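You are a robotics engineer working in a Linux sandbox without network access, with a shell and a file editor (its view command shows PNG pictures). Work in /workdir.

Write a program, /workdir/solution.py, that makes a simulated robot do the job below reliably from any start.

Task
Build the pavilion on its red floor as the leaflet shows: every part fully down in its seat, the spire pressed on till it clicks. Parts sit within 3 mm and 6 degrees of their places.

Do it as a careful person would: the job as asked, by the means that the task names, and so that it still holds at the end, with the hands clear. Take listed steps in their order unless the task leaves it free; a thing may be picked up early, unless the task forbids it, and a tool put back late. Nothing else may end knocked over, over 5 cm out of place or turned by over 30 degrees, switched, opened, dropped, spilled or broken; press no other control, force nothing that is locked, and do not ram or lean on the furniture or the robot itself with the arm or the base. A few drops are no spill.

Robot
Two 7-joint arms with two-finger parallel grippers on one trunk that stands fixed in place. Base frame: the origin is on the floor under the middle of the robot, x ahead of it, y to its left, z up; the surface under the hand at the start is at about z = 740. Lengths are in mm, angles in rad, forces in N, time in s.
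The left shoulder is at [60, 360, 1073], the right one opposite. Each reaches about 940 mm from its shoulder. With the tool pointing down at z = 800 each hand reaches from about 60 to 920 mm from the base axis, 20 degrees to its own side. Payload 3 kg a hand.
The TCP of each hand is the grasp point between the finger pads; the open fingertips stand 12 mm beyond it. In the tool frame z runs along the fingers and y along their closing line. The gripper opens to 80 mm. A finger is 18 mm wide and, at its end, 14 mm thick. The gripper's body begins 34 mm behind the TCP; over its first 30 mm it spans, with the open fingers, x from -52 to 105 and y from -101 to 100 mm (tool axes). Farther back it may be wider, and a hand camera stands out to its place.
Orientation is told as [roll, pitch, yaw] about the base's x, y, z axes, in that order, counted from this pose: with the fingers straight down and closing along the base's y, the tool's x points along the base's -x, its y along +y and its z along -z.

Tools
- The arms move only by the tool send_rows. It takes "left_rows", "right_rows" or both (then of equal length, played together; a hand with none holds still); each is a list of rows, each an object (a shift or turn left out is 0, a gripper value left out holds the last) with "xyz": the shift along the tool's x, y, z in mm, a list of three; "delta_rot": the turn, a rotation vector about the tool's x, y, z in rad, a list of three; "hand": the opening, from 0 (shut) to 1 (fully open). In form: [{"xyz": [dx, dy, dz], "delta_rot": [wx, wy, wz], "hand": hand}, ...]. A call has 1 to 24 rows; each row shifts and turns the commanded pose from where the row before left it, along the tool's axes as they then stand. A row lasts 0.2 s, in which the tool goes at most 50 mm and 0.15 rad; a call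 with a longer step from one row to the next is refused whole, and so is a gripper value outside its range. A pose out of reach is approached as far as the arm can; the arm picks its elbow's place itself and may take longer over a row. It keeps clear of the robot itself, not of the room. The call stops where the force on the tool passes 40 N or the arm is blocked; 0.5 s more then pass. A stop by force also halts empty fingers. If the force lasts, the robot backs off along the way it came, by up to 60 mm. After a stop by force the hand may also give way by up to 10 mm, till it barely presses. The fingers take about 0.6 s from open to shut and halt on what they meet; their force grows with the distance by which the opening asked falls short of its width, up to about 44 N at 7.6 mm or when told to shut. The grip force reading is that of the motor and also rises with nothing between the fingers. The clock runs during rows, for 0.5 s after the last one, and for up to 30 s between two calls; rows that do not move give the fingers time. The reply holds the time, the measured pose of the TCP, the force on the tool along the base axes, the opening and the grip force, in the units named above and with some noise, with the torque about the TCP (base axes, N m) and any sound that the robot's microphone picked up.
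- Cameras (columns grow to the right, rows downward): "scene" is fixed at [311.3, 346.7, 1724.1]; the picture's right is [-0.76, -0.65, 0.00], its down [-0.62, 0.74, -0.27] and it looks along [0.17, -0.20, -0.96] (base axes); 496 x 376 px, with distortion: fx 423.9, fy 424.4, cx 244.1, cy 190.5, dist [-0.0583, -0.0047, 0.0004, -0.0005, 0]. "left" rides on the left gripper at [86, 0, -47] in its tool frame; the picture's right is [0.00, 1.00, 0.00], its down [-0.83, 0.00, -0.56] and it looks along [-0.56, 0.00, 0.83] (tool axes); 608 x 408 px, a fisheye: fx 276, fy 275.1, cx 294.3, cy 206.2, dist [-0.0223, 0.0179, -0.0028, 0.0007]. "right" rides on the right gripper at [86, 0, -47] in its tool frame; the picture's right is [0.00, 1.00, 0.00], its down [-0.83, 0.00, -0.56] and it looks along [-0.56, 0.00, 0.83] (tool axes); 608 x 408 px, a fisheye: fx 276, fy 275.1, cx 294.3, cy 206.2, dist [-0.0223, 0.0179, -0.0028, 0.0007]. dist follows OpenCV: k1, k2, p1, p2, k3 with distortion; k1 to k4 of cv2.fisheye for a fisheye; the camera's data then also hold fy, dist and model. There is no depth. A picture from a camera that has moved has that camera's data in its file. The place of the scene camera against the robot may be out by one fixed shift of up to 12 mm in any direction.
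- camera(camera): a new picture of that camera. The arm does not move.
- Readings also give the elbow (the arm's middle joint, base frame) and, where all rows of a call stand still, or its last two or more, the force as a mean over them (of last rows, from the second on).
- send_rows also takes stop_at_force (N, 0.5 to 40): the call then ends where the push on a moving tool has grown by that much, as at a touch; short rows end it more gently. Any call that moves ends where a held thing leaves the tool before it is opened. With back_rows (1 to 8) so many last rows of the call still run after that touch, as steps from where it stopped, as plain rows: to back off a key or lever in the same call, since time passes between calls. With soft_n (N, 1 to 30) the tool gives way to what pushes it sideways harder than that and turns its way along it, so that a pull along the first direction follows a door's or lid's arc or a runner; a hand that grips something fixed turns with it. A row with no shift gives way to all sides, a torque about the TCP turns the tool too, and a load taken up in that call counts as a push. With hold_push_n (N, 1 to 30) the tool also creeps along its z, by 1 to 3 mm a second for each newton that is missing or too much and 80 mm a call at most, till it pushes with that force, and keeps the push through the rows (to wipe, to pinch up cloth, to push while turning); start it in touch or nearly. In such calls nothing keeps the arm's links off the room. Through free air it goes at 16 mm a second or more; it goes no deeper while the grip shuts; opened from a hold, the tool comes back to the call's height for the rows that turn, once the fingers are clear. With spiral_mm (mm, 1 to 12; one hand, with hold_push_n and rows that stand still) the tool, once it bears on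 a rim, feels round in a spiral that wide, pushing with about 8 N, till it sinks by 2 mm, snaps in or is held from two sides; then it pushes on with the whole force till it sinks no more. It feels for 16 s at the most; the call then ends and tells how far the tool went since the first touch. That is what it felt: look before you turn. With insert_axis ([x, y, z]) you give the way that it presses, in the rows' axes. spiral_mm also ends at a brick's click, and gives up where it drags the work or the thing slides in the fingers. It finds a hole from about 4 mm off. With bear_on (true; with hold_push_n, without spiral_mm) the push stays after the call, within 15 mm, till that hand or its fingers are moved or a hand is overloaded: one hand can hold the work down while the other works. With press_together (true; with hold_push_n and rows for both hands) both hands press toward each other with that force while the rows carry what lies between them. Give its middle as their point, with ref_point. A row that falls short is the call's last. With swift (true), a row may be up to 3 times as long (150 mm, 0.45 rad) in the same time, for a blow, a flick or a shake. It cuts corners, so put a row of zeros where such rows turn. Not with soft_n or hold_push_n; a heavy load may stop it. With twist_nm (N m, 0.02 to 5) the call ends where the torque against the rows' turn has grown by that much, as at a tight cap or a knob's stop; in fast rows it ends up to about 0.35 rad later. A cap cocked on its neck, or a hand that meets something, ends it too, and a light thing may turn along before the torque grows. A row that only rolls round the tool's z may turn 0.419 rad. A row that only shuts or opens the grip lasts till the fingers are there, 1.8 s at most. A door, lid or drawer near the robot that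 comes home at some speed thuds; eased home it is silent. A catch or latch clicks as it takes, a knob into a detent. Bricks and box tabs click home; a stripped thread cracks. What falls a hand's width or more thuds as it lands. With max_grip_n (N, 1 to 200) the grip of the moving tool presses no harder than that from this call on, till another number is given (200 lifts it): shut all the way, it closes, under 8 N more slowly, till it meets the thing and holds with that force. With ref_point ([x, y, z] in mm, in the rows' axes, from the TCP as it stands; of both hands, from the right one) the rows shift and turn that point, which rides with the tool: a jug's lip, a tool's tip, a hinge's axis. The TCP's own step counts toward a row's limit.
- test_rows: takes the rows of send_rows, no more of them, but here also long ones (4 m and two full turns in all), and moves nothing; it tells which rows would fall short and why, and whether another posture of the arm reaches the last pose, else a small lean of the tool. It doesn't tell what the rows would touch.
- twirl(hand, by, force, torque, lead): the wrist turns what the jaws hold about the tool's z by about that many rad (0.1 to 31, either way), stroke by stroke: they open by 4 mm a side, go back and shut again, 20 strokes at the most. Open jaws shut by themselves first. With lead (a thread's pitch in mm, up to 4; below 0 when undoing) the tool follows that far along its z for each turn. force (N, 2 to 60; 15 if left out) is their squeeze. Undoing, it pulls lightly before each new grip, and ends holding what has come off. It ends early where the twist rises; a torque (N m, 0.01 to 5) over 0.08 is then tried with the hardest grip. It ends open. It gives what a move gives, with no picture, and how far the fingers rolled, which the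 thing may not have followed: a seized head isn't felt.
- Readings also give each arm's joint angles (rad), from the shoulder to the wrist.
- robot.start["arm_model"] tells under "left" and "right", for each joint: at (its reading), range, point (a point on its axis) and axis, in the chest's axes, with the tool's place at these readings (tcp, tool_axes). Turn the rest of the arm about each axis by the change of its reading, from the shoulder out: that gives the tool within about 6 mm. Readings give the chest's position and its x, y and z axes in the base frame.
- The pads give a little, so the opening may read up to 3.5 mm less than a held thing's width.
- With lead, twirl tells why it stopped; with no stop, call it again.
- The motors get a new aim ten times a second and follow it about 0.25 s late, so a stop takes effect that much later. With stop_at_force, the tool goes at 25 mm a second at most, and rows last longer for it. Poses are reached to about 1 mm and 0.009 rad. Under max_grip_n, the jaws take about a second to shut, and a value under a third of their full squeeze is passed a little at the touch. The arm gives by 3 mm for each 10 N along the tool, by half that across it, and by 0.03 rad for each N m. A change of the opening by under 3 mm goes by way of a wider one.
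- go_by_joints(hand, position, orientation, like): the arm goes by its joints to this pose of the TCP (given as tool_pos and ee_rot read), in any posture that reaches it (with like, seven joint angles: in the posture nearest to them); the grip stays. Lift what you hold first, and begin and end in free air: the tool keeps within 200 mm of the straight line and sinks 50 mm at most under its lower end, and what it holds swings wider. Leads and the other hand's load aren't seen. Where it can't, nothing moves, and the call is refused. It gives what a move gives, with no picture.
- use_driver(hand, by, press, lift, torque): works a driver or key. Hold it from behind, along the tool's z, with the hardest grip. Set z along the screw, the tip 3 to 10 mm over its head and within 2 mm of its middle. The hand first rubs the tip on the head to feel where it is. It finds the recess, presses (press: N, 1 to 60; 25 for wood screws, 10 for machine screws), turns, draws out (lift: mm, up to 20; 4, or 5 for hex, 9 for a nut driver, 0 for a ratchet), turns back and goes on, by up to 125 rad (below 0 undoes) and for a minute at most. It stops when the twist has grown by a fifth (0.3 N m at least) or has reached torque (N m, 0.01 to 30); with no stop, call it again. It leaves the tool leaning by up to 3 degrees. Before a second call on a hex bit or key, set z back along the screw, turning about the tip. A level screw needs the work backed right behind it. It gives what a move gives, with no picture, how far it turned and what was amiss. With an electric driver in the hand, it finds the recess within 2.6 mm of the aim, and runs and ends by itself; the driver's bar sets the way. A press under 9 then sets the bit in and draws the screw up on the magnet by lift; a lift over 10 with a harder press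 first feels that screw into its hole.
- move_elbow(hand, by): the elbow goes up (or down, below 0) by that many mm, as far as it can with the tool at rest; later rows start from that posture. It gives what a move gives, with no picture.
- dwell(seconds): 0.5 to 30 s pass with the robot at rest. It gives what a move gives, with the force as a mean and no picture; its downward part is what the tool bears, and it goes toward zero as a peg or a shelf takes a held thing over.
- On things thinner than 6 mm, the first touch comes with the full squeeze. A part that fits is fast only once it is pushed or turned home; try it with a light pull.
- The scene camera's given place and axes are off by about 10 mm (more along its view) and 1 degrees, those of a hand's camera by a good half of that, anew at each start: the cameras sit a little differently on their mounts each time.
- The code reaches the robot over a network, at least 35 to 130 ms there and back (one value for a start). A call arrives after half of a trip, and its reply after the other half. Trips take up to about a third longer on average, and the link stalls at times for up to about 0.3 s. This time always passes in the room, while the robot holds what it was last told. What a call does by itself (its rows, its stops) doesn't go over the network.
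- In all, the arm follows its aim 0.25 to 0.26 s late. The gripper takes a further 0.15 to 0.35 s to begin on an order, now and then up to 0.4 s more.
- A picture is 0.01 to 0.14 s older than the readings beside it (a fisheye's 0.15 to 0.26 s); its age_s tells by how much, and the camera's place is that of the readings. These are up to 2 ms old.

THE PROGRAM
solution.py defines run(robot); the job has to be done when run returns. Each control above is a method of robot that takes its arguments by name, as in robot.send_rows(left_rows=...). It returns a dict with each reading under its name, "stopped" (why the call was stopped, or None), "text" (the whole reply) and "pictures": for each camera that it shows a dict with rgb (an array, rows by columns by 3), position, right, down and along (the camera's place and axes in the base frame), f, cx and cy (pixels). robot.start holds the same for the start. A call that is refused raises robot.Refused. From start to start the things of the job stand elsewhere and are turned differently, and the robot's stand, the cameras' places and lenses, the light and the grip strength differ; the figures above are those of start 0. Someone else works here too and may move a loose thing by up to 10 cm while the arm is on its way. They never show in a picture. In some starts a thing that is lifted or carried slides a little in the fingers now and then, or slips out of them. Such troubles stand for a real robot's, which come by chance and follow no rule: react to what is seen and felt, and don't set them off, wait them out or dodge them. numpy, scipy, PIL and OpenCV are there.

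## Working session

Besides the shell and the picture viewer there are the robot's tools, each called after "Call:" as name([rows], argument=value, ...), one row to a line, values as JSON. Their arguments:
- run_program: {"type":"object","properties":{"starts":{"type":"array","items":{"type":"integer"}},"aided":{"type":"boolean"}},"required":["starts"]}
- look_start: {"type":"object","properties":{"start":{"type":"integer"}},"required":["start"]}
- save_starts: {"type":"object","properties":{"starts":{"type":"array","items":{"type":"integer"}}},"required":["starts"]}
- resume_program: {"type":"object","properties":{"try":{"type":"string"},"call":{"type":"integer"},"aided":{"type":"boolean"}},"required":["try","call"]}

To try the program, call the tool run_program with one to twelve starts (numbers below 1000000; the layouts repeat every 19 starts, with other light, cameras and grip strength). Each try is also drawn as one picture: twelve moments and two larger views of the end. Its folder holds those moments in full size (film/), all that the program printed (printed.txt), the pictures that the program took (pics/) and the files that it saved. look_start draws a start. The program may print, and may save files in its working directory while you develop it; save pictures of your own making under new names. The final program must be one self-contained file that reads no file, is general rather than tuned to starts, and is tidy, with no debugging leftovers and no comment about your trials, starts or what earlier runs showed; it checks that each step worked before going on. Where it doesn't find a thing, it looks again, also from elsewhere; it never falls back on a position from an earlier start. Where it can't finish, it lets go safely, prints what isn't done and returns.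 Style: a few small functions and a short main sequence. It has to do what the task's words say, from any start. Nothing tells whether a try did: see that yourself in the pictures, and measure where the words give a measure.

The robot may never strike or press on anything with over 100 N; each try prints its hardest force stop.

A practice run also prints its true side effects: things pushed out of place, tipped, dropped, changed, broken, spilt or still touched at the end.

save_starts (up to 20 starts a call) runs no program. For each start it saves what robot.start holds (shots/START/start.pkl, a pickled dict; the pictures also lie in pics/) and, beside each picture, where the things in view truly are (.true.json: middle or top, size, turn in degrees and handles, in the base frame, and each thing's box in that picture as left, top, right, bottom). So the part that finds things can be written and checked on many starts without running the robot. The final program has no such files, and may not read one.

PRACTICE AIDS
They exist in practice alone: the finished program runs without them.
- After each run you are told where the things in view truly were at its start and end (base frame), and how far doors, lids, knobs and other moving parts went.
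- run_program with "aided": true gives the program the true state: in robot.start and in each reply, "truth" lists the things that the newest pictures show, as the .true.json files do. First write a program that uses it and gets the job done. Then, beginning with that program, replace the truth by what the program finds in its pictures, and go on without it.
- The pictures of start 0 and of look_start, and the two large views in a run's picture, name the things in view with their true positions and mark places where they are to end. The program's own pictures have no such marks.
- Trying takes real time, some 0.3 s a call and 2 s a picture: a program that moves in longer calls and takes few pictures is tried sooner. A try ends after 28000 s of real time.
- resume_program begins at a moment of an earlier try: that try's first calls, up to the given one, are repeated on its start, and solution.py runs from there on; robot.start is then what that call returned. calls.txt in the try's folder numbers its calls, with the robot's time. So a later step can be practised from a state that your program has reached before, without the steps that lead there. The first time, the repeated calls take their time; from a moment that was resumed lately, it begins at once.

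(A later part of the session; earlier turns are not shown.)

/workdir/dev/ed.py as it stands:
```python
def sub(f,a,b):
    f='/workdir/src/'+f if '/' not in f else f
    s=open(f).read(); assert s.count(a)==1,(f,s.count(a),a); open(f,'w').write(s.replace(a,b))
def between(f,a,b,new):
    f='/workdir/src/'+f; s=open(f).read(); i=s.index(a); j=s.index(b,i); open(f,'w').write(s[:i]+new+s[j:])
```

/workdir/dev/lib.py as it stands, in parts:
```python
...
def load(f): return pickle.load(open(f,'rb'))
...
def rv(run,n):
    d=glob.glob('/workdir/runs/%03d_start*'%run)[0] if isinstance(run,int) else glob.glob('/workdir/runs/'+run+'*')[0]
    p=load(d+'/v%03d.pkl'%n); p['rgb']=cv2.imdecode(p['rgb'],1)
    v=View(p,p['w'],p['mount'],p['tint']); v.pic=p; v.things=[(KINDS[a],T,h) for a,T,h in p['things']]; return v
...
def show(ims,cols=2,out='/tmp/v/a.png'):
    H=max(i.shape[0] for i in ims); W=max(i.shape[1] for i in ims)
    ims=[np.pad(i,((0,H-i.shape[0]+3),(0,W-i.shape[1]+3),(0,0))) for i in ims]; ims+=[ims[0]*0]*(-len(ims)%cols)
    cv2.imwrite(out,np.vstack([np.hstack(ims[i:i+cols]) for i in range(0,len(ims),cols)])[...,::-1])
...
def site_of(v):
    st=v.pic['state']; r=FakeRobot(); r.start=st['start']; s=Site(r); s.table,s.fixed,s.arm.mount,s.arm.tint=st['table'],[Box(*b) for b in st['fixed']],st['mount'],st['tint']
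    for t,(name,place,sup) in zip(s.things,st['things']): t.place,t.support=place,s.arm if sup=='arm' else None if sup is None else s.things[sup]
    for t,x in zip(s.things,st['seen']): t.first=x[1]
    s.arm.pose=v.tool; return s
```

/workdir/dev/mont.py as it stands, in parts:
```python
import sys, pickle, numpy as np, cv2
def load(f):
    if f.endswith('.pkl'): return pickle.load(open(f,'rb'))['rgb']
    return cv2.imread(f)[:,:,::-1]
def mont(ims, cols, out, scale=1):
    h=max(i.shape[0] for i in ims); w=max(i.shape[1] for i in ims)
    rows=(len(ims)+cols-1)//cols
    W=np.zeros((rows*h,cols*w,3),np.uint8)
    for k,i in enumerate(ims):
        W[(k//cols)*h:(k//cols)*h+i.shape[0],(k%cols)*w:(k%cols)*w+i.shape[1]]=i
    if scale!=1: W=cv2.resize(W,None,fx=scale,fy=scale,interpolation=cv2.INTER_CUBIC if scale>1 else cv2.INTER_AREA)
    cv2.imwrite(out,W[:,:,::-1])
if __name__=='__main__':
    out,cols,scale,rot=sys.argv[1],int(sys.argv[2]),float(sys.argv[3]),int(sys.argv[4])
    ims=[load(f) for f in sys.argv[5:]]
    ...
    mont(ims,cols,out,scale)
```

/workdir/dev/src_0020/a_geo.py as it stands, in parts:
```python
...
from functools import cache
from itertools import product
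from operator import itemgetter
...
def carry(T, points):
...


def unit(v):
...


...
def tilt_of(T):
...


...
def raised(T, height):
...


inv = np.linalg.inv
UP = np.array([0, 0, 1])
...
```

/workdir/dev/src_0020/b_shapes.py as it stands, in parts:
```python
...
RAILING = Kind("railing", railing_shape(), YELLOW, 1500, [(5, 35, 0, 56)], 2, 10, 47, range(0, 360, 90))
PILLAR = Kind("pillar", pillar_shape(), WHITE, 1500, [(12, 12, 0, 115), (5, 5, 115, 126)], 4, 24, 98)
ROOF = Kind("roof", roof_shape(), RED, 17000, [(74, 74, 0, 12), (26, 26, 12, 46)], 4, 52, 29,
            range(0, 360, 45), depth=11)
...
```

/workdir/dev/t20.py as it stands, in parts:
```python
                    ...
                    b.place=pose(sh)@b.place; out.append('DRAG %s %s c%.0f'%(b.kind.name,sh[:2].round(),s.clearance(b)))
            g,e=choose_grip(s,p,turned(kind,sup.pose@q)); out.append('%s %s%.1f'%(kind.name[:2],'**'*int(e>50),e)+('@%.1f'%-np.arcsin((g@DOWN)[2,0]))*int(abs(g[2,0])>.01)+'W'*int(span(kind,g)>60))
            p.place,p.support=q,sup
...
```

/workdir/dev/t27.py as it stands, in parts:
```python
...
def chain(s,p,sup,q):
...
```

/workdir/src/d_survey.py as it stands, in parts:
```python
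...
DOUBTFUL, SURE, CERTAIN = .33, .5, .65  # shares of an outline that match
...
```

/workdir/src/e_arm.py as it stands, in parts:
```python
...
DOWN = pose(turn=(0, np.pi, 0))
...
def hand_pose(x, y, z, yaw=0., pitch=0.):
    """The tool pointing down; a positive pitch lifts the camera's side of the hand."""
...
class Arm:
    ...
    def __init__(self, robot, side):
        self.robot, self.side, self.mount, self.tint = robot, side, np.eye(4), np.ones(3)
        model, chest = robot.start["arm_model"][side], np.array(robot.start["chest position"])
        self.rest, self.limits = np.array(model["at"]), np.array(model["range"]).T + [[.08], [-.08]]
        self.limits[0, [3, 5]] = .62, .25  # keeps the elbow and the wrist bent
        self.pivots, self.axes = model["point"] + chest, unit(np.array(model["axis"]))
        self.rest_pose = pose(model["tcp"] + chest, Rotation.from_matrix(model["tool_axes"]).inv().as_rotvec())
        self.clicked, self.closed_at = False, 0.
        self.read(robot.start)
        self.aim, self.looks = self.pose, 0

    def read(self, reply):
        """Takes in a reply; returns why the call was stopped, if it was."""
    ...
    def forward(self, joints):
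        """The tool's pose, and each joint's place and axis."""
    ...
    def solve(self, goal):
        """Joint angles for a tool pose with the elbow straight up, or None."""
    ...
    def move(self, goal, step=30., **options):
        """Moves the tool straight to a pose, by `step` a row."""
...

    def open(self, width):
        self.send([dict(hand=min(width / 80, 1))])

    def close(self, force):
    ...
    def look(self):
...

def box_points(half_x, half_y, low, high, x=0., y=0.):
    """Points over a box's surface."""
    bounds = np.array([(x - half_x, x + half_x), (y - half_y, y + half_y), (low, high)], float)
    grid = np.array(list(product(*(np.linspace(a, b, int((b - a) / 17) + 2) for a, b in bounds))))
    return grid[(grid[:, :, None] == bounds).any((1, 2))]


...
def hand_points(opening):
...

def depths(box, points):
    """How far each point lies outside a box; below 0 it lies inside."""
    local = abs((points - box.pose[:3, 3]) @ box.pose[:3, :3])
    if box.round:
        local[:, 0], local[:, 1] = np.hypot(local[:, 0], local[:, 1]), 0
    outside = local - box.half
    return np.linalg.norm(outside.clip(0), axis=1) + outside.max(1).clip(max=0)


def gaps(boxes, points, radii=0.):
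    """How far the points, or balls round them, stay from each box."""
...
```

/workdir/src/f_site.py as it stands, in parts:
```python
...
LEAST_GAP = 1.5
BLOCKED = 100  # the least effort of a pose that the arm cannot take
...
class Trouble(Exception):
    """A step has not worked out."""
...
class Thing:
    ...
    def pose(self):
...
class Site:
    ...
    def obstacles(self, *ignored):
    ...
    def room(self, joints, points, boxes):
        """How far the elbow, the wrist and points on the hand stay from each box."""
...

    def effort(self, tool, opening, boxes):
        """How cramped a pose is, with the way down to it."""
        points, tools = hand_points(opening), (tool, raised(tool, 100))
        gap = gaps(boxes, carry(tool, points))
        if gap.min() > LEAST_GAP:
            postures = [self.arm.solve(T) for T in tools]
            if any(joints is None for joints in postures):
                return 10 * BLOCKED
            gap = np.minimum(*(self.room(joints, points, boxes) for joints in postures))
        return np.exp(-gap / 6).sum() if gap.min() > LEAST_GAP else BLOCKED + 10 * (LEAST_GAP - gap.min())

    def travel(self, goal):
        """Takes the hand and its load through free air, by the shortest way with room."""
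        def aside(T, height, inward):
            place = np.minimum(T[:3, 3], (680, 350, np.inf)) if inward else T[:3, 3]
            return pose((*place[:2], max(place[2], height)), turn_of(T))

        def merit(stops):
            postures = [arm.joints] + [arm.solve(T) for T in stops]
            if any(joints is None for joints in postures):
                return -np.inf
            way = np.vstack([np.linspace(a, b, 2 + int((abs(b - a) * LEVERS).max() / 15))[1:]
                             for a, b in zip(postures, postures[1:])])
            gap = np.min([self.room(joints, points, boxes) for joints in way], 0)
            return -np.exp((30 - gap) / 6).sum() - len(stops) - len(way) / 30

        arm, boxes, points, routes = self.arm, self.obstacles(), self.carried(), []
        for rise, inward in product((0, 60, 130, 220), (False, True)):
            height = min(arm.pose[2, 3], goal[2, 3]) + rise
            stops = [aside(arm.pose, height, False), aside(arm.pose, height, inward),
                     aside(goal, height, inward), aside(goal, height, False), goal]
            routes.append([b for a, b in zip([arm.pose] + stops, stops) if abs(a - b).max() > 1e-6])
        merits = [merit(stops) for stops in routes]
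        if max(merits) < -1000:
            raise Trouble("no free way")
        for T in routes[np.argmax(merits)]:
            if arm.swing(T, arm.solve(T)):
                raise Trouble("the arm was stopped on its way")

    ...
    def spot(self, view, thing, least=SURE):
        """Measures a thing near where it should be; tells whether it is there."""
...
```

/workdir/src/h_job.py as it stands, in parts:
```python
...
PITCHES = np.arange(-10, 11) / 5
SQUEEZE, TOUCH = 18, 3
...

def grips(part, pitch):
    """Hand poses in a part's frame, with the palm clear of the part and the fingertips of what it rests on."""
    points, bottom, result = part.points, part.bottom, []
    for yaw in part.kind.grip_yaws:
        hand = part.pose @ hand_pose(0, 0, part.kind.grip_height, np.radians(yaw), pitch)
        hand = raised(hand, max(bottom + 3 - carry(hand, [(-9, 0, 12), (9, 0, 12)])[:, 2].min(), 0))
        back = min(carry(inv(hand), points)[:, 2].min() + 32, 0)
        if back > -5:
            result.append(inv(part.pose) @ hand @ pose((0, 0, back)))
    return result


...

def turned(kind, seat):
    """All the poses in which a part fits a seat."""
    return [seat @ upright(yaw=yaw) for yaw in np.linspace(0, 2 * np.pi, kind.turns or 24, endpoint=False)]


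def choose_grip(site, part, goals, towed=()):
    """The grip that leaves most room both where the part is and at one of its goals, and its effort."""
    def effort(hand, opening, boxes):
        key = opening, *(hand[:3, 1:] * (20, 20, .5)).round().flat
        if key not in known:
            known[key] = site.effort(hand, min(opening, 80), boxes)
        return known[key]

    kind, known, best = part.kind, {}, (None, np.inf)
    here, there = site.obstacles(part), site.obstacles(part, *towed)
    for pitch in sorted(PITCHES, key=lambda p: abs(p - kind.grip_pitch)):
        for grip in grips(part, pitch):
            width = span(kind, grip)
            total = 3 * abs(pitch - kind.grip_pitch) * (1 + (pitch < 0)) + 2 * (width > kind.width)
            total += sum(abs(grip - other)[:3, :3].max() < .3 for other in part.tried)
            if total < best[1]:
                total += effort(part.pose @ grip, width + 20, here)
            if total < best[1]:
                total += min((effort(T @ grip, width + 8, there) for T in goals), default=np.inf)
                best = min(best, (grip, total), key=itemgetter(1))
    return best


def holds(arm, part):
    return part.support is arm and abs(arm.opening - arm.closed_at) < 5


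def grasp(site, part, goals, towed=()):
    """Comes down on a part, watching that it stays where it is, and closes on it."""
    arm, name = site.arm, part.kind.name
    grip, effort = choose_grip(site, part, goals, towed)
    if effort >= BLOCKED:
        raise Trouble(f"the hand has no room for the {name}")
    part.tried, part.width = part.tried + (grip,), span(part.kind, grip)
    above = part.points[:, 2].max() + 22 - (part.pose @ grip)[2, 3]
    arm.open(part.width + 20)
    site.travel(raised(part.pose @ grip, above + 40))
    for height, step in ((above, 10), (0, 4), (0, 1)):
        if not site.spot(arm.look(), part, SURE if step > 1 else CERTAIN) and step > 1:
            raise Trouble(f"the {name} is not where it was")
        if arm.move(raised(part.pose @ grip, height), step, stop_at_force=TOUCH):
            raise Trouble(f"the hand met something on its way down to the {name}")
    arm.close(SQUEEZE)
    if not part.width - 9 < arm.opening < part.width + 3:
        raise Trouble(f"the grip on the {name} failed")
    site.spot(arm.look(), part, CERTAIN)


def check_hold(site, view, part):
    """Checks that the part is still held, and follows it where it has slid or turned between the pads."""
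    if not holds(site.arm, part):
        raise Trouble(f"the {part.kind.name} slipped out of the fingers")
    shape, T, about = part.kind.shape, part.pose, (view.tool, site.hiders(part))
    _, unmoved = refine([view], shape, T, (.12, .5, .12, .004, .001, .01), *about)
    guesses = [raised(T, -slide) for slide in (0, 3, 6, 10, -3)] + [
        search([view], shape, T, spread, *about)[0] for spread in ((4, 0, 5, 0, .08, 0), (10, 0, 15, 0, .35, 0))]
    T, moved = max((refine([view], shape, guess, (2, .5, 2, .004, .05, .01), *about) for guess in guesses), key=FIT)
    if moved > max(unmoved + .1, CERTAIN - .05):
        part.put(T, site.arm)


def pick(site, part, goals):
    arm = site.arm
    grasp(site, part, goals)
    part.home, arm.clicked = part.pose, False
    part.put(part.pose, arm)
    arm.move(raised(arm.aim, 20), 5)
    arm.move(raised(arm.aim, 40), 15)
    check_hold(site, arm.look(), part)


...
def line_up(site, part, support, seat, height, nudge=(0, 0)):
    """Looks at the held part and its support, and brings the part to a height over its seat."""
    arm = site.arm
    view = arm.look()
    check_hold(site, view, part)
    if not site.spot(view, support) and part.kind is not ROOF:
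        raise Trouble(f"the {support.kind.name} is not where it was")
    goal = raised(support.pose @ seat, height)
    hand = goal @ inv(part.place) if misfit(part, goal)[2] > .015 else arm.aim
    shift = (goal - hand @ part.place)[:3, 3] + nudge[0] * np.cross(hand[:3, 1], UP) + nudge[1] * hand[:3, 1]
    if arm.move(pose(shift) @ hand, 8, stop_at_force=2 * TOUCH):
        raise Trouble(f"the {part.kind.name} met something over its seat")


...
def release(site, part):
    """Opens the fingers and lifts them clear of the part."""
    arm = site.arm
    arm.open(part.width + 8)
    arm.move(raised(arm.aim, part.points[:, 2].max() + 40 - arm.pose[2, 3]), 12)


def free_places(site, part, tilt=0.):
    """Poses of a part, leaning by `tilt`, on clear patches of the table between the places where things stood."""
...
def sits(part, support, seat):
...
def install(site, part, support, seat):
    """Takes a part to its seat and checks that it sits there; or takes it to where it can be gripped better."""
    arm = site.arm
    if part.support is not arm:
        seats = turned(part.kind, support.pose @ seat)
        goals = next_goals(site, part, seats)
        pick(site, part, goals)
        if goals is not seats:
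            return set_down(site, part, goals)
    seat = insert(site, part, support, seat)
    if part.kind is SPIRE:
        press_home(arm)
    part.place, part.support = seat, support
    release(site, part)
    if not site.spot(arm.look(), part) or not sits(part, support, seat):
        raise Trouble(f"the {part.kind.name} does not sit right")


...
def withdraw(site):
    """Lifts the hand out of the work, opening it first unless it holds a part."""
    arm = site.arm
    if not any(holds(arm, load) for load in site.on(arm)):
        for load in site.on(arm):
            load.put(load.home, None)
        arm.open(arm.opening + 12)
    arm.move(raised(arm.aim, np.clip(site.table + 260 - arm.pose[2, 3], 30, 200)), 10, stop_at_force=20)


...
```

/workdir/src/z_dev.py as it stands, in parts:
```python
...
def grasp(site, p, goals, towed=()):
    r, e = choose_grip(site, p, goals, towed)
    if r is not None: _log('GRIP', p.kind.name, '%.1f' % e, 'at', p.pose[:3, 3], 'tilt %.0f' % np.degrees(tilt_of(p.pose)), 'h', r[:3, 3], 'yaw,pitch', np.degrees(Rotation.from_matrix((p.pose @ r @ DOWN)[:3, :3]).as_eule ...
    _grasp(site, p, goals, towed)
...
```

View /workdir/runs/029_start84/film.png

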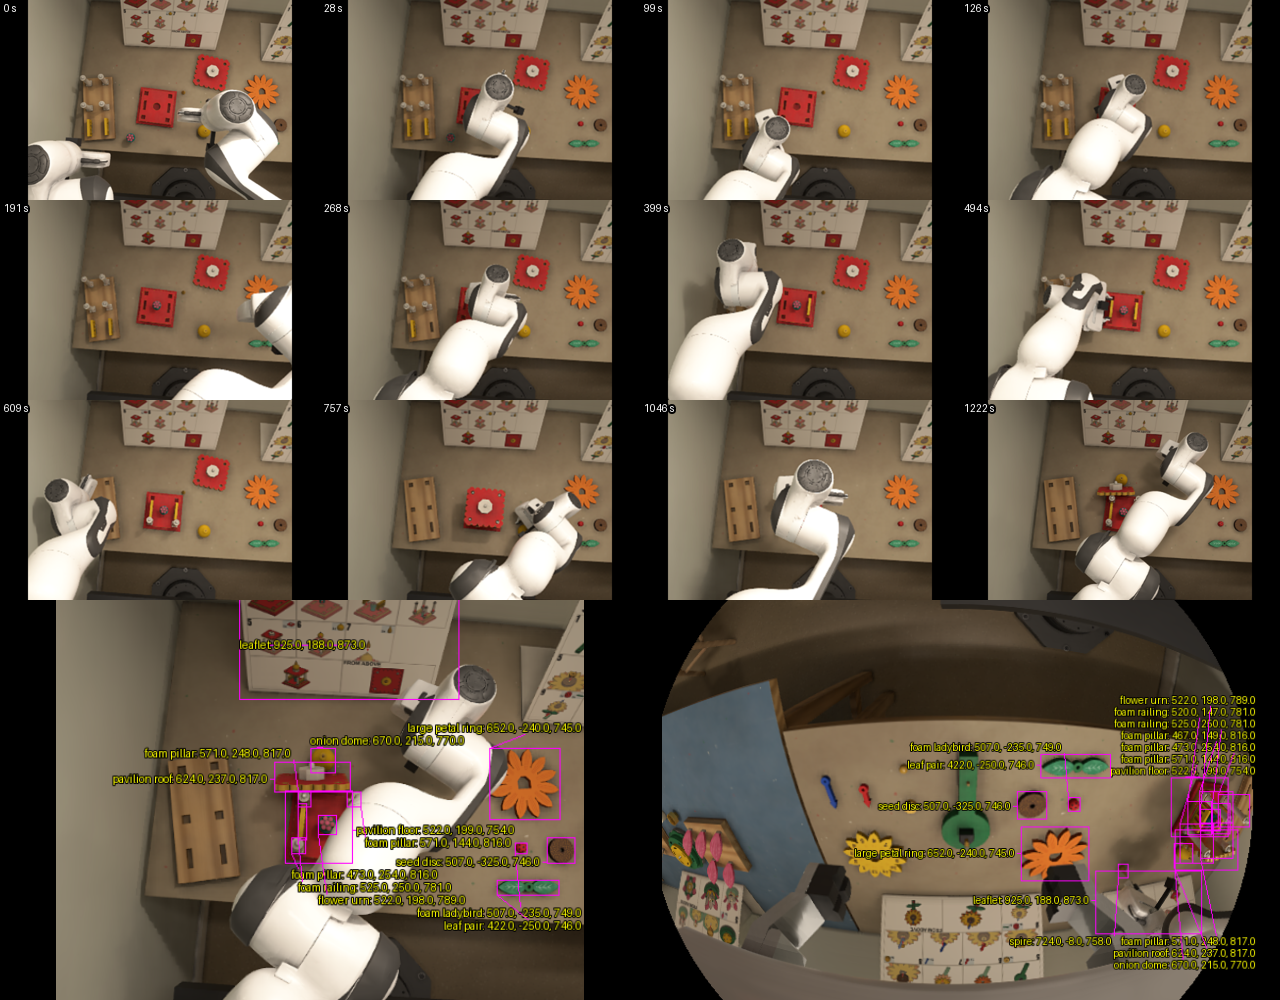

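```bash
cd /workdir && sed -n 368,386p runs/029_start84/log.txt | cut -c1-170; cat > /tmp/a.py <<'E'
exec(open('/workdir/dev/lib.py').read())
Q=load('/workdir/runs/029_start84/q.pkl')
import glob
n=[n for n in range(100,140) if rv('029_start84',n).tool[2,3]<870 and rv('029_start84',n).pic['state']['things'][4][2]==3][-12:]; print(n)
for k in range(118,135):
    v=rv('029_start84',k); print(k,v.tool[:3,3],end='; ')
print()
for t,name,q,el,like in Q:
    if 915<t<962: print(t,name,q,el,None if like is None else np.round(like,2))
E
python3 /tmp/a.py
```

```text
 924    toppled_fits [147, 148, 149] ('0.98', '[623.1 114.0 738.8|-0.1 -1.0 -8.4]')
 924    standing_fits [147, 148, 149] ('0.96', '[622.7 113.7 740.0|0.0 0.0 0.0]')
 924 SEEK spire [622.7 113.7 740. ] tilt 0
 924 GRIP spire 4.6 at [622.7 113.7 740. ] tilt 0 h [-0.   0.  18.1] yaw,pitch [146.2 -22.9   0. ]
 941   swing [622.7 113.7 838. ] err 0.3
 941   v150 spot spire 1.00 d [ 0.6 -0.2  0.   0.   0.   0. ] [623.3 113.5 740. ]
 944   REPLY None ['heard: thud'] F [ 0.2 -0.9  0.3] w 37.4
 944   v151 spot spire 0.97 d [-0.4  0.2  0.   0.   0.   0. ] [622.9 113.7 740. ]
 947   v152 spot spire 0.97 d [0.3 0.4 0.  0.  0.  0. ] [623.2 114.1 740. ]
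 952   closed 16.6 [ 0.  -0.1  0.4]
 952   v153 spot spire 0.91 d [ 0.7 -0.4  0.   0.   0.   0. ] [623.9 113.7 740. ]
 955   v154 held spire
 958   swing [ 623.7  113.4 1037.8] err 0.3
 960   swing [ 532.6  195.4 1037.8] err 0.1
 960   swing [ 532.6  195.4 1029.8] err 0.4
 960   v155 held spire
 960   v155 spot dome 0.13 d [ 1.3  1.3  0.   0.   0.  -0. ] [533.8 196.4 902.2]
 960 TROUBLE the dome is not where it was
 970   swing [ 480.  300. 1080.] err 0.4
[]
118 [531.49 195.52 912.24]; 119 [532.52 195.62 954.3 ]; 120 [460.05  15.53 861.83]; 121 [459.34  14.15 823.02]; 122 [460.16  15.07 763.06]; 123 [460.15  15.07 763.16]; 124 [460.16  15.12 822.75]; 125 [532.7  192.52 987.16]; 126 [532.94 192.71 952.97]; 127 [532.62 193.1  940.87]; 128 [ 532.17  192.18 1002.68]; 129 [ 479.99  299.62 1080.2 ]; 130 [ 480.39   99.   1079.71]; 131 [ 479.99 -100.49 1080.1 ]; 132 [ 560.07  329.4  1049.59]; 133 [607.57  60.42 918.14]; 134 [ 504.79  113.95 1008.82]; 
915.5 go_by_joints [ 0.49  0.41  0.01  1.92 -0.    0.81  1.8 ] [236.7, 264.8, 1333.2] [ 0.5   0.41  0.    1.93 -0.    0.81  1.8 ]
919.9 go_by_joints [ 0.47 -0.04  0.04  2.29  0.    0.89  0.51] [120.3, 324.4, 1391.6] [ 0.51 -0.04  0.    2.29 -0.    0.89  0.51]
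924.4 go_by_joints [ 0.27  0.15 -0.04  2.04  0.01  0.95 -1.35] [184.9, 329.4, 1371.9] [ 0.23  0.15  0.    2.04 -0.    0.95 -1.34]
936.7 send_rows [ 0.27  0.15 -0.04  2.04  0.01  0.95 -1.35] [184.9, 329.4, 1371.9] None
940.7 go_by_joints [ 0.39  0.72  0.04  1.57 -0.1   1.25 -3.25] [309.4, 250.4, 1257.0] [ 0.43  0.72  0.    1.58 -0.07  1.24 -3.27]
943.8 send_rows [ 0.39  0.8   0.05  1.56 -0.1   1.18 -3.24] [319.3, 247.6, 1236.8] None
947.0 send_rows [ 0.38  0.87  0.05  1.54 -0.12  1.13 -3.24] [331.6, 244.6, 1212.7] None
948.4 send_rows [ 0.38  0.87  0.05  1.54 -0.12  1.13 -3.24] [331.6, 244.6, 1212.7] None
950.5 send_rows [ 0.38  0.88  0.05  1.53 -0.12  1.14 -3.24] [331.6, 244.6, 1212.7] None
951.5 send_rows [ 0.38  0.88  0.05  1.53 -0.12  1.14 -3.24] [331.6, 244.6, 1212.7] None
953.5 send_rows [ 0.38  0.83  0.06  1.55 -0.12  1.16 -3.24] [328.1, 248.8, 1224.7] None
954.8 send_rows [ 0.4   0.76  0.04  1.56 -0.1   1.22 -3.25] [315.6, 247.5, 1245.0] None
957.9 go_by_joints [ 0.4   0.5   0.04  1.4  -0.08  1.64 -3.28] [265.3, 271.6, 1310.9] [ 0.43  0.5   0.    1.4  -0.06  1.63 -3.29]
959.6 go_by_joints [ 0.34  0.11  0.05  1.97 -0.17  1.43 -3.5 ] [170.5, 316.9, 1378.7] [ 0.4   0.11  0.    1.98 -0.16  1.43 -3.51]
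960.5 go_by_joints [ 0.34  0.12  0.05  1.98 -0.17  1.41 -3.5 ] [168.9, 315.3, 1375.3] [ 0.4   0.12  0.    1.99 -0.16  1.41 -3.51]
```

```bash
cd /workdir && cat > /tmp/a.py <<'E'
exec(open('/workdir/dev/lib.py').read())
Q=load('/workdir/runs/029_start84/q.pkl')
v=rv('029_start84',150); s=site_of(v); B=s.obstacles(); names=['fix']*len(s.fixed)+[t.kind.name for t in s.things for b in t.boxes]
q={t:j for t,n,j,e,l in Q}
P=hand_points(38)
for a,b in ((936.7,940.7),(940.7,943.8),(943.8,947.0)):
  for j in np.linspace(q[a],q[b],9 if a<940 else 3):
    g=s.room(j,P,B); T,piv,ax=s.arm.forward(j); o=np.argsort(g)[:3]; k=depths(B[o[0]],carry(T,P)).argmin()
    print(T[:3,3],[(names[i],round(g[i])) for i in o],P[k],'wrist',piv[4],piv[6])
ims=[np.ascontiguousarray(rv('029_start84',n).pic['rgb'][::-1,::-1]) for n in (149,150,151,152)]
show(ims)
print(np.array(v.pic['state']['start']['arm_model']['left']['point']))
E
python3 /tmp/a.py
```

```text
[ 621.45  230.44 1008.44] [('dome', 66), ('dome', 67), ('dome', 68)] [ -9.5 -34.   12. ] wrist [ 536.53  249.19 1215.8 ] [ 621.9   230.06 1108.43]
[626.7  214.93 989.86] [('dome', 55), ('dome', 56), ('dome', 61)] [ -9.5 -34.   12. ] wrist [ 551.87  231.67 1201.24] [ 631.62  212.2  1089.71]
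[630.6  199.46 970.35] [('dome', 46), ('dome', 52), ('dome', 59)] [ -9.5 -34.   12. ] wrist [ 565.89  213.77 1185.22] [ 639.87  194.27 1069.78]
[633.08 184.16 949.97] [('dome', 45), ('roof', 52), ('dome', 55)] [ -9.5 -34.   12. ] wrist [ 578.5   195.63 1167.8 ] [ 646.59  176.38 1048.75]
[634.12 169.13 928.81] [('roof', 42), ('dome', 50), ('roof', 51)] [ -9.5 -19.   12. ] wrist [ 589.62  177.36 1149.07] [ 651.72  158.68 1026.69]
[633.69 154.51 906.95] [('roof', 24), ('pillar', 40), ('pillar', 41)] [ -9.5 -19.   12. ] wrist [ 599.19  159.1  1129.1 ] [ 655.22  141.28 1003.71]
[631.76 140.4  884.49] [('roof', 14), ('pillar', 25), ('pillar', 33)] [-9.5 19.  12. ] wrist [ 607.16  140.99 1107.99] [657.07 124.32 979.88]
[628.33 126.91 861.51] [('roof', 13), ('pillar', 22), ('pillar', 32)] [-9.5 19.   2. ] wrist [ 613.49  123.15 1085.84] [657.26 107.92 955.33]
[623.41 114.16 838.11] [('roof', 5), ('pillar', 14), ('pillar', 19)] [-41.     7.33 -34.  ] wrist [ 618.15  105.72 1062.74] [655.78  92.21 930.14]
[623.41 114.16 838.11] [('roof', 5), ('pillar', 14), ('pillar', 19)] [-41.     7.33 -34.  ] wrist [ 618.15  105.72 1062.74] [655.78  92.21 930.14]
[623.15 113.9  817.24] [('roof', -1), ('pillar', 2), ('pillar', 9)] [-53.     7.33 -34.  ] wrist [ 618.36  106.29 1041.92] [655.67  92.22 909.29]
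[622.2  113.83 796.38] [('roof', -2), ('pillar', 1), ('spire', 11)] [-53.     7.33 -64.67] wrist [ 617.91  107.12 1021.09] [654.9   92.47 888.44]
[622.2  113.83 796.38] [('roof', -2), ('pillar', 1), ('spire', 11)] [-53.     7.33 -64.67] wrist [ 617.91  107.12 1021.09] [654.9   92.47 888.44]
[622.92 114.15 777.09] [('pillar', 1), ('roof', 1), ('spire', 10)] [-53.     7.33 -34.  ] wrist [ 618.6   107.07 1001.79] [655.5   92.44 869.1 ]
[623.02 114.66 757.7 ] [('pillar', 1), ('fix', 6), ('floor', 6)] [-53.     7.33 -34.  ] wrist [618.71 107.26 982.4 ] [655.49  92.61 849.68]
[[  60.   360.     0. ]
 [  60.   360.     0. ]
 [-177.1  336.4  207.6]
 [-125.4  355.9  268.9]
 [ 254.8  429.9  203.7]
 [ 254.8  429.9  203.7]
 [ 341.7  444.1   96.8]]
```

View /tmp/v/a.png

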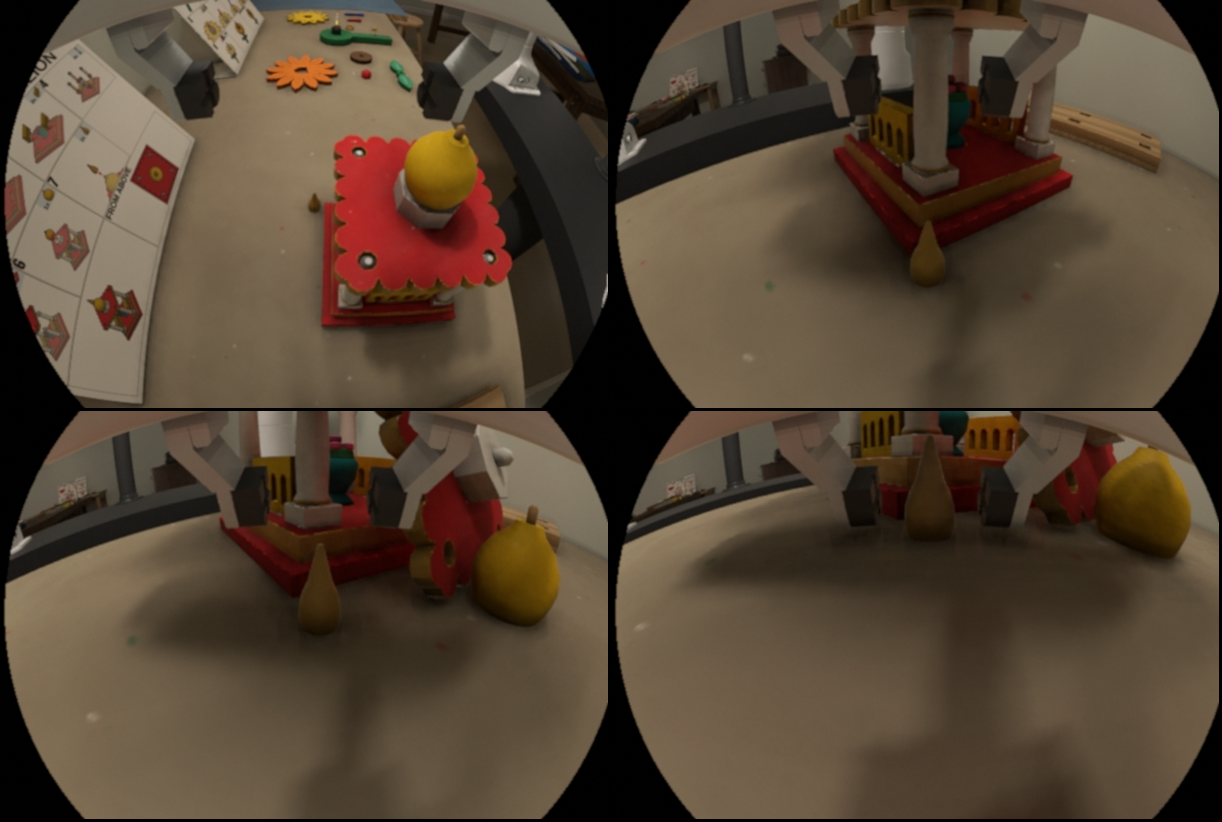

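```bash
cd /workdir && for r in 77 80; do awk '/GRIP roof/{f=1} /GRIP dome/{f=0} f' runs/029_start$r/log.txt | grep -v -E "held roof$|swing|find" | cut -c1-120 | head -48; done; grep -E "spot pillar" runs/029_start77/log.txt | grep " 753" | cut -c1-110;  grep -E "spot pillar" runs/029_start80/log.txt | grep " 753" | cut -c1-110
```

```text
 368 GRIP roof 0.7 at [765.  -30.9 740. ] tilt 0 h [ 0. -0. 29.] yaw,pitch [86.  11.5  0. ]
 377   v76 spot roof 0.97 d [ 0.9  0.4  0.   0.   0.  -0.1] [765.9 -30.5 740. ]
 380   v77 spot roof 0.97 d [-0.3  0.   0.   0.   0.  -0. ] [765.6 -30.4 740. ]
 383   v78 spot roof 0.96 d [0.2 0.2 0.  0.  0.  0. ] [765.8 -30.2 740. ]
 388   closed 51.8 [1.  0.1 0.1]
 388   v79 spot roof 0.93 d [ 0.4 -0.1  0.   0.   0.   0.1] [766.2 -30.4 740. ]
 399   v81 spot floor 0.00 d [0. 0. 0. 0. 0. 0.] [657.5 223.5 740. ]
 399   misfit 0.47 35.5 0.005 [0.2 0.4]
 402   v82 spot floor 0.00 d [0. 0. 0. 0. 0. 0.] [657.5 223.5 740. ]
 402   misfit 1.31 11.8 0.005 [1.2 0.5]
 405   v83 spot floor 0.68 d [-3.2  4.5  0.   0.   0.   0. ] [654.4 228.  740. ]
 405   misfit 5.76 0.6 0.005 [-0.5 -5.7]
 408   PROBE F [0.3 0.5 6.3] [-0.1 -0.7 -2.2]
 408   v84 spot floor 0.00 d [0. 0. 0. 0. 0. 0.] [654.4 228.  740. ]
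 408   misfit 0.83 -0.2 0.005 [ 0.6 -0.6]
 411   REPLY the force on the tool changed by a [] F [ 1.2 -0.6  0.8] w 51.8
 411   PROBE F [ 1.2 -0.6  0.8] [-0.3  0.1 -2.5]
 412   v85 spot floor 0.00 d [0. 0. 0. 0. 0. 0.] [654.4 228.  740. ]
 412   misfit 1.11 -1.2 0.005 [1.1 0. ]
 415   PROBE F [-0.2 -1.1  3.7] [ 0.2 -0.6 -2.3]
 416   v86 spot floor 0.65 d [0.2 0.2 0.  0.  0.  0.1] [654.6 228.2 740. ]
 416   misfit 1.27 -0.3 0.006 [-0.9 -0.8]
 419   PROBE F [-0.5 -0.5  5.1] [ 0.   0.1 -2.2]
 419   v87 spot floor 0.00 d [0. 0. 0. 0. 0. 0.] [654.6 228.2 740. ]
 419   misfit 0.83 -0.2 0.006 [0.7 0.3]
 422   PROBE F [-1.4 -0.3  4.8] [-0.3 -0.4 -2.3]
 423   v88 spot floor 0.66 d [-0.  -0.   0.   0.   0.  -0.1] [654.5 228.2 740. ]
 423   misfit 1.01 0.5 0.006 [-0.3  1. ]
 426   PROBE F [-0.1 -0.2  2.3] [-0.5 -1.2 -2.3]
 427   REPLY the force on the tool changed by a [] F [ 0.6  0.  -0.5] w 51.8
 427   misfit 2.39 10.4 0.005 [-1.4 -1.9]
 428   v89 spot floor 0.32 d [ 6.5 -8.7  0.   0.   0.  -1.5] [661.  219.4 740. ]
 428   misfit 0.48 -0.2 0.006 [0.3 0.3]
 431   PROBE F [ 0.6 -1.   3.1] [ 0.3  0.8 -1.8]
 431   v90 spot floor 0.69 d [ 5.6 -7.4  0.   0.   0.  -0.1] [660.1 220.8 740. ]
 431   misfit 10.07 -0.7 0.005 [-1.2 10. ]
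 434   PROBE F [-1.  -0.1  0.1] [0.  0.  0.9]
 437   REPLY the force on the tool changed by a [] F [-0.3 -0.4  0.3] w 51.8
 437   misfit 1.81 -0.0 0.004 [1.8 0. ]
 439   v91 spot roof 0.94 d [-2.   1.5  0.   0.   0.  -0. ] [658.1 222.3 868. ]
 382 GRIP roof 0.7 at [771.9 -32.2 740. ] tilt 0 h [ 0.  0. 29.] yaw,pitch [138.7  11.5   0. ]
 392   v72 spot roof 0.97 d [ 0.6  0.7  0.   0.   0.  -0. ] [772.5 -31.5 740. ]
 395   v73 spot roof 0.97 d [-0.2 -0.   0.   0.   0.  -0. ] [772.3 -31.5 740. ]
 398   v74 spot roof 0.97 d [ 0.1 -0.3  0.   0.   0.   0. ] [772.4 -31.8 740. ]
 403   closed 51.8 [ 0.9  0.  -0.3]
 403   v75 spot roof 0.93 d [0.5 0.9 0.  0.  0.  0.1] [772.9 -30.9 740. ]
 411   REFUSED go_by_joints it found no way there; nothing moved [0.19, 0.33, 0.0, 1.71, 0.21, 1.04, 1.86] [0.5, 0.88, -
 421   v77 spot floor 0.00 d [0. 0. 0. 0. 0. 0.] [705.  204.7 740. ]
 421   misfit 0.21 34.1 0.005 [-0.1  0.2]
 424   v78 spot floor 0.60 d [-4.7 -0.2  0.   0.   0.  -0.3] [700.2 204.4 740. ]
 424   misfit 4.18 11.0 0.010 [ 0.6 -4.1]
 427   v79 spot floor 0.69 d [-5.7 -0.9  0.   0.   0.   0. ] [694.5 203.5 740. ]
 427   misfit 5.92 1.7 0.010 [ 0.1 -5.9]
 430   PROBE F [-0.1  0.1  4.6] [ 0.3 -0.2 -2.4]
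 431   v80 spot floor 0.69 d [ 0.  -0.2  0.   0.   0.  -0.1] [694.6 203.3 740. ]
 431   misfit 0.74 -0.3 0.011 [-0.7 -0.2]
 434   PROBE F [-0.3  0.2  3.8] [ 0.3 -0.8 -2.3]
 435   v81 spot floor 0.72 d [-6.7 -1.2  0.   0.   0.   0. ] [687.9 202.1 740. ]
 435   misfit 6.59 0.2 0.010 [-0.4 -6.6]
 438   PROBE F [0.2 0.5 2.5] [ 0.5 -0.2 -2.5]
 439   REPLY the force on the tool changed by a [] F [ 0.  -0.8 -0.9] w 51.8
 439   misfit 0.76 11.1 0.008 [-0.5 -0.6]
 440   v82 spot floor 0.71 d [-3.1 -0.5  0.   0.   0.  -0.1] [684.8 201.6 740. ]
 440   misfit 3.36 -0.6 0.012 [-1.4 -3.1]
 443   PROBE F [-0.2 -0.5  3.5] [ 1.2 -0.9 -2.5]
 444   v83 spot floor 0.66 d [ 0.  -0.1  0.   0.   0.  -0. ] [684.8 201.5 740. ]
 444   misfit 1.11 -0.3 0.012 [1.  0.5]
 447   PROBE F [-0.4 -0.8  5. ] [ 1.3 -0.1 -2.1]
 448   v84 spot floor 0.67 d [-5.1 -1.   0.   0.   0.  -0. ] [679.8 200.5 740. ]
 448   misfit 4.18 -1.2 0.012 [-0.5 -4.2]
 450   PROBE F [0.5 0.  4.4] [ 1.3 -0.6 -2.2]
 451   v85 spot floor 0.60 d [-5.3 -1.2  0.   0.   0.   0.1] [674.4 199.3 740. ]
 451   misfit 6.62 -0.0 0.011 [ 0.3 -6.6]
 454   PROBE F [1.  0.4 4.1] [ 0.5  0.2 -2.2]
 455   v86 spot floor 0.59 d [-6.3 -0.9  0.   0.   0.   0. ] [668.1 198.4 740. ]
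 455   misfit 6.31 -0.1 0.010 [-0.7 -6.3]
 458   PROBE F [0.1 0.5 2.8] [ 1.3 -0.5 -2.3]
 459   REPLY the force on the tool changed by a [] F [-0.1  0.2  0.3] w 51.8
 459   misfit 3.06 10.9 0.009 [ 2.8 -1.2]
 460 TROUBLE the roof does not go into its seat
 506   v95 spot floor 0.00 d [0. 0. 0. 0. 0. 0.] [668.1 198.4 740. ]
 506   misfit 0.81 34.5 0.003 [-0.7  0.4]
 510   v96 spot floor 0.00 d [ 1.4  0.3  0.   0.   0.  -0.5] [669.5 198.7 740. ]
 510   misfit 1.06 10.8 0.003 [0.7 0.8]
 512   v97 spot floor 0.34 d [-4.4  8.7  0.   0.   0.  -0.8] [663.7 207.1 740. ]
 512   misfit 0.79 1.0 0.003 [-0.6 -0.5]
 515   PROBE F [-0.2  0.3  4.7] [-0.4 -0.3 -2.4]
 516   v98 spot floor 0.30 d [-4.   7.4  0.   0.   0.  -0.8] [664.2 205.9 740. ]
 237   v46 spot pillar 0.76 d [ 0.5 -0.6  0.   0.   0.  -1.1] [666.8 295.3 753. ]
 276   v55 spot pillar 0.78 d [ 0.6  0.7  0.   0.   0.  -0.8] [584.9 232.4 753. ]
 322   v65 spot pillar 0.75 d [0.5 0.  0.  0.  0.  0.2] [647.1 150.4 753. ]
 368   v75 spot pillar 0.76 d [0.5 0.1 0.  0.  0.  0. ] [730.9 213.8 753. ]
 242   v44 spot pillar 0.82 d [-0.2 -0.1  0.   0.   0.  -0.5] [642.6 246.8 753. ]
 287   v53 spot pillar 0.84 d [0.4 0.3 0.  0.  0.  0.1] [662.  144.4 753. ]
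 335   v62 spot pillar 0.76 d [ 1.  -0.3  0.   0.   0.  -0.2] [765.2 163.7 753. ]
 382   v71 spot pillar 0.77 d [-0.1  0.1  0.   0.   0.  -0.1] [745.8 265.8 753. ]
```

```bash
cd /workdir && cp -r src dev/src_0320 && python3 - <<'E'
exec(open('dev/ed.py').read())
# finer hand
between('e_arm.py','def box_points(','def depths(','''def box_points(half_x, half_y, low, high, x=0., y=0., spacing=11):
    """Points over a box's surface."""
    bounds = np.array([(x - half_x, x + half_x), (y - half_y, y + half_y), (low, high)], float)
    grid = np.array(list(product(*(np.linspace(a, b, int((b - a) / spacing) + 2) for a, b in bounds))))
    return grid[(grid[:, :, None] == bounds).any((1, 2))]


HAND = np.vstack([box_points(22, 101, -45, -34), box_points(32, 103, -110, -48, spacing=13),
                  box_points(12, 22, -80, -34, -41), box_points(30, 20, -80, -34, 77),
                  box_points(46, 46, -250, -115, spacing=20)])


@cache
def hand_points(opening):
    fingers = [box_points(half_x, half_y, low, high, y=side * (opening / 2 + half_y))
               for side in (-1, 1) for half_x, half_y, low, high in ((9.5, 7.5, -8, 12), (12, 14, -34, -20))]
    return np.vstack([HAND, *fingers])


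''')
sub('e_arm.py','''        self.clicked, self.closed_at = False, 0.
''','''        self.clicked, self.closed_at, self.way_out = False, 0., UP
''')
sub('e_arm.py','''    def open(self, width):''','''    def back_off(self, length, step, **options):
        self.move(pose(length * self.way_out) @ self.aim, step, **options)

    def open(self, width):''')
between('f_site.py','    def effort(self','    def travel(self','''    def effort(self, tool, opening, boxes, way=UP):
        """How cramped a pose is, with the way to it."""
        points = hand_points(opening)
        gap = gaps(boxes, carry(tool, points))
        if gap.min() > LEAST_GAP:
            postures = [self.arm.solve(T) for T in (tool, pose(100 * way) @ tool)]
            if any(joints is None for joints in postures):
                return 10 * BLOCKED
            gap = np.minimum(*(self.room(joints, points, boxes) for joints in postures))
            swept = np.vstack([carry(tool, points) + length * way for length in range(12, 100, 12)])
            for k in np.flatnonzero(gap < 30):
                if boxes[k].pose[2, 3] > tool[2, 3]:
                    gap[k] = min(gap[k], depths(boxes[k], swept).min())
        return np.exp(-gap / 6).sum() if gap.min() > LEAST_GAP else BLOCKED + 10 * (LEAST_GAP - gap.min())

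''')
sub('f_site.py','''        for T in routes[np.argmax(merits)]:
''','''        arm.way_out = UP
        for T in routes[np.argmax(merits)]:
''')
sub('b_shapes.py','[(12, 12, 0, 115), (5, 5, 115, 126)]','[(13, 13, 0, 115), (5, 5, 115, 126)]')
sub('b_shapes.py','[(74, 74, 0, 12), (26, 26, 12, 46)]','[(77, 77, 0, 12), (26, 26, 12, 46)]')

between('h_job.py','def grips(part, pitch):','def turned(','''Grip = namedtuple("Grip", "hand width firm")  # the hand's pose in the part's frame, and what passes the fingers


def off_the_ground(hand, level):
    return raised(hand, max(level + 3 - carry(hand, [(-9, 0, 12), (9, 0, 12)])[:, 2].min(), 0))


def firm_grips(part, pitch):
    """Grips square to a part's axis, with the palm clear of it. A railing may also be held by its ends."""
    kind, points, bottom = part.kind, part.points, part.bottom
    heights = [kind.grip_height] + [70, 42] * int(kind is PILLAR and part.toppled)
    for yaw, height in product(kind.grip_yaws, heights):
        hand = off_the_ground(part.pose @ hand_pose(0, 0, height, np.radians(yaw), pitch), bottom)
        back = min(carry(inv(hand), points)[:, 2].min() + 32, 0)
        if back > -5:
            width = 70 if kind is RAILING and yaw % 180 == 0 else kind.width
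            yield Grip(inv(part.pose) @ hand @ pose((0, 0, back)), width, True)


def loose_grips(part, pitch):
    """Grips on a toppled part's middle from any side; they only serve to move it away."""
    middle, boxes, bottom = carry(part.pose, (0, 0, .45 * part.kind.height)), part.boxes, part.bottom
    for yaw in np.radians(np.arange(0, 360, 15)):
        hand = off_the_ground(hand_pose(*middle, yaw, pitch), bottom)
        for width in (30, 45, 60):
            if gaps(boxes, carry(hand, hand_points(width + 20))).min() > 5:
                yield Grip(inv(part.pose) @ hand, width, False)
                break


def way_out(part, grip):
    """A part leaves a seat straight upward, and the table leaning as the hand does."""
    return UP if part.support else unit(UP - (part.pose @ grip.hand)[:3, 2])


''')
between('h_job.py','def choose_grip(','def holds(','''def choose_grip(site, part, goals, towed=()):
    """The grip that leaves most room both where the part is and at one of its goals, and its effort."""
    def effort(hand, opening, *more):
        key = opening, *(hand[:3, 1:] * (20, 20, .5)).round().flat
        if key not in known:
            known[key] = site.effort(hand, min(opening, 80), *more)
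        return known[key]

    kind, known, best = part.kind, {}, (None, np.inf)
    here, there = site.obstacles(part), site.obstacles(part, *towed)
    only_moved = part.toppled and all(abs(tilt_of(T) - tilt_of(part.pose)) < .01 for T in goals)
    for pitch in sorted(PITCHES, key=lambda p: abs(p - kind.grip_pitch)):
        for grip in chain(firm_grips(part, pitch), loose_grips(part, pitch) if only_moved and abs(pitch) < 1 else ()):
            total = 3 * abs(pitch - kind.grip_pitch) * (1 + (pitch < 0)) + 2 * (grip.width > kind.width)
            total += 12 * (not grip.firm) + sum(abs(grip.hand - hand)[:3, :3].max() < .3 for hand in part.tried)
            if total < best[1]:
                total += effort(part.pose @ grip.hand, grip.width + 20, here, way_out(part, grip))
            if total < best[1]:
                total += min((effort(T @ grip.hand, grip.width + 8, there) for T in goals), default=np.inf)
                best = min(best, (grip, total), key=itemgetter(1))
    return best


''')
sub('a_geo.py','from itertools import product','from itertools import chain, product')
between('h_job.py','    part.tried, part.width = part.tried + (grip,)','def check_hold','''    part.tried, part.width, way = part.tried + (grip.hand,), grip.width, way_out(part, grip)
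    above = part.points[:, 2].max() + 22 - (part.pose @ grip.hand)[2, 3]
    arm.open(grip.width + 20)
    site.travel(pose((above + 40) * way) @ part.pose @ grip.hand)
    arm.way_out = way
    for height, step in ((above, 10), (0, 4), (0, 1)):
        if not site.spot(arm.look(), part, SURE if step > 1 else CERTAIN) and step > 1:
            raise Trouble(f"the {name} is not where it was")
        if arm.move(pose(height * way) @ part.pose @ grip.hand, step, stop_at_force=TOUCH):
            raise Trouble(f"the hand met something on its way down to the {name}")
    arm.close(SQUEEZE)
    if not (grip.width - 9 if grip.firm else 5) < arm.opening < grip.width + (3 if grip.firm else 12):
        raise Trouble(f"the grip on the {name} failed")
    site.spot(arm.look(), part, CERTAIN)


''')
sub('h_job.py','''    arm.move(raised(arm.aim, 20), 5)
    arm.move(raised(arm.aim, 40), 15)
''','''    arm.back_off(20, 5)
    arm.back_off(40, 15)
''')
sub('h_job.py','if not site.spot(view, support) and part.kind is not ROOF:','if part.kind is not ROOF and not site.spot(view, support):  # the roof hides its support')
sub('h_job.py','''    arm.open(part.width + 8)
    arm.move(raised(arm.aim, part.points[:, 2].max() + 40 - arm.pose[2, 3]), 12)
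''','''    arm.open(part.width + 8)
    if part.kind is PILLAR and not part.toppled:  # its capital may have come to hang on a pad
        arm.back_off(-3, 2)
    arm.back_off(part.points[:, 2].max() + 40 - arm.pose[2, 3], 12)
''')
sub('h_job.py','''    if not site.spot(arm.look(), part) or not sits(part, support, seat):''','''    view = arm.look()
    site.spot(view, support, .8)
    if not site.spot(view, part) or not sits(part, support, seat):''')
sub('h_job.py','    arm.move(raised(arm.aim, np.clip(site.table + 260 - arm.pose[2, 3], 30, 200)), 10, stop_at_force=20)','    arm.back_off(np.clip(site.table + 260 - arm.pose[2, 3], 30, 200), 10, stop_at_force=20)')
sub('z_dev.py',"'h', r[:3, 3], 'yaw,pitch', np.degrees(Rotation.from_matrix((p.pose @ r @ DOWN)","'h', r.hand[:3, 3], r.width, r.firm, 'yaw,pitch', np.degrees(Rotation.from_matrix((p.pose @ r.hand @ DOWN)")
E
grep -n "span(" src/*.py; grep -n -A3 "^def span" dev/src_0320/h_job.py
sed -i "s/+('@%.1f'%-np.arcsin((g@DOWN)\[2,0\]))\*int(abs(g\[2,0\])>.01)+'W'\*int(span(kind,g)>60))/+('@%.1f'%-np.arcsin((g.hand@DOWN)[2,0]))*int(abs(g.hand[2,0])>.01)+'W'*int(g.width>60))/" dev/t20.py
python3 - <<'E'
exec(open('/workdir/dev/lib.py').read())
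print(len(hand_points(40)))
for y in (0,90,180,270):
    g=hand_pose(0,0,47,np.radians(y)); print(y,abs(g[1,1])>.7)
E
```

```text
21:def span(kind, grip):
22-    """The width of a part between the fingers; a railing may also be held by its ends."""
23-    return 70 if kind is RAILING and abs(grip[1, 1]) > .7 else kind.width
24-
1254
0 True
90 False
180 True
270 False
```

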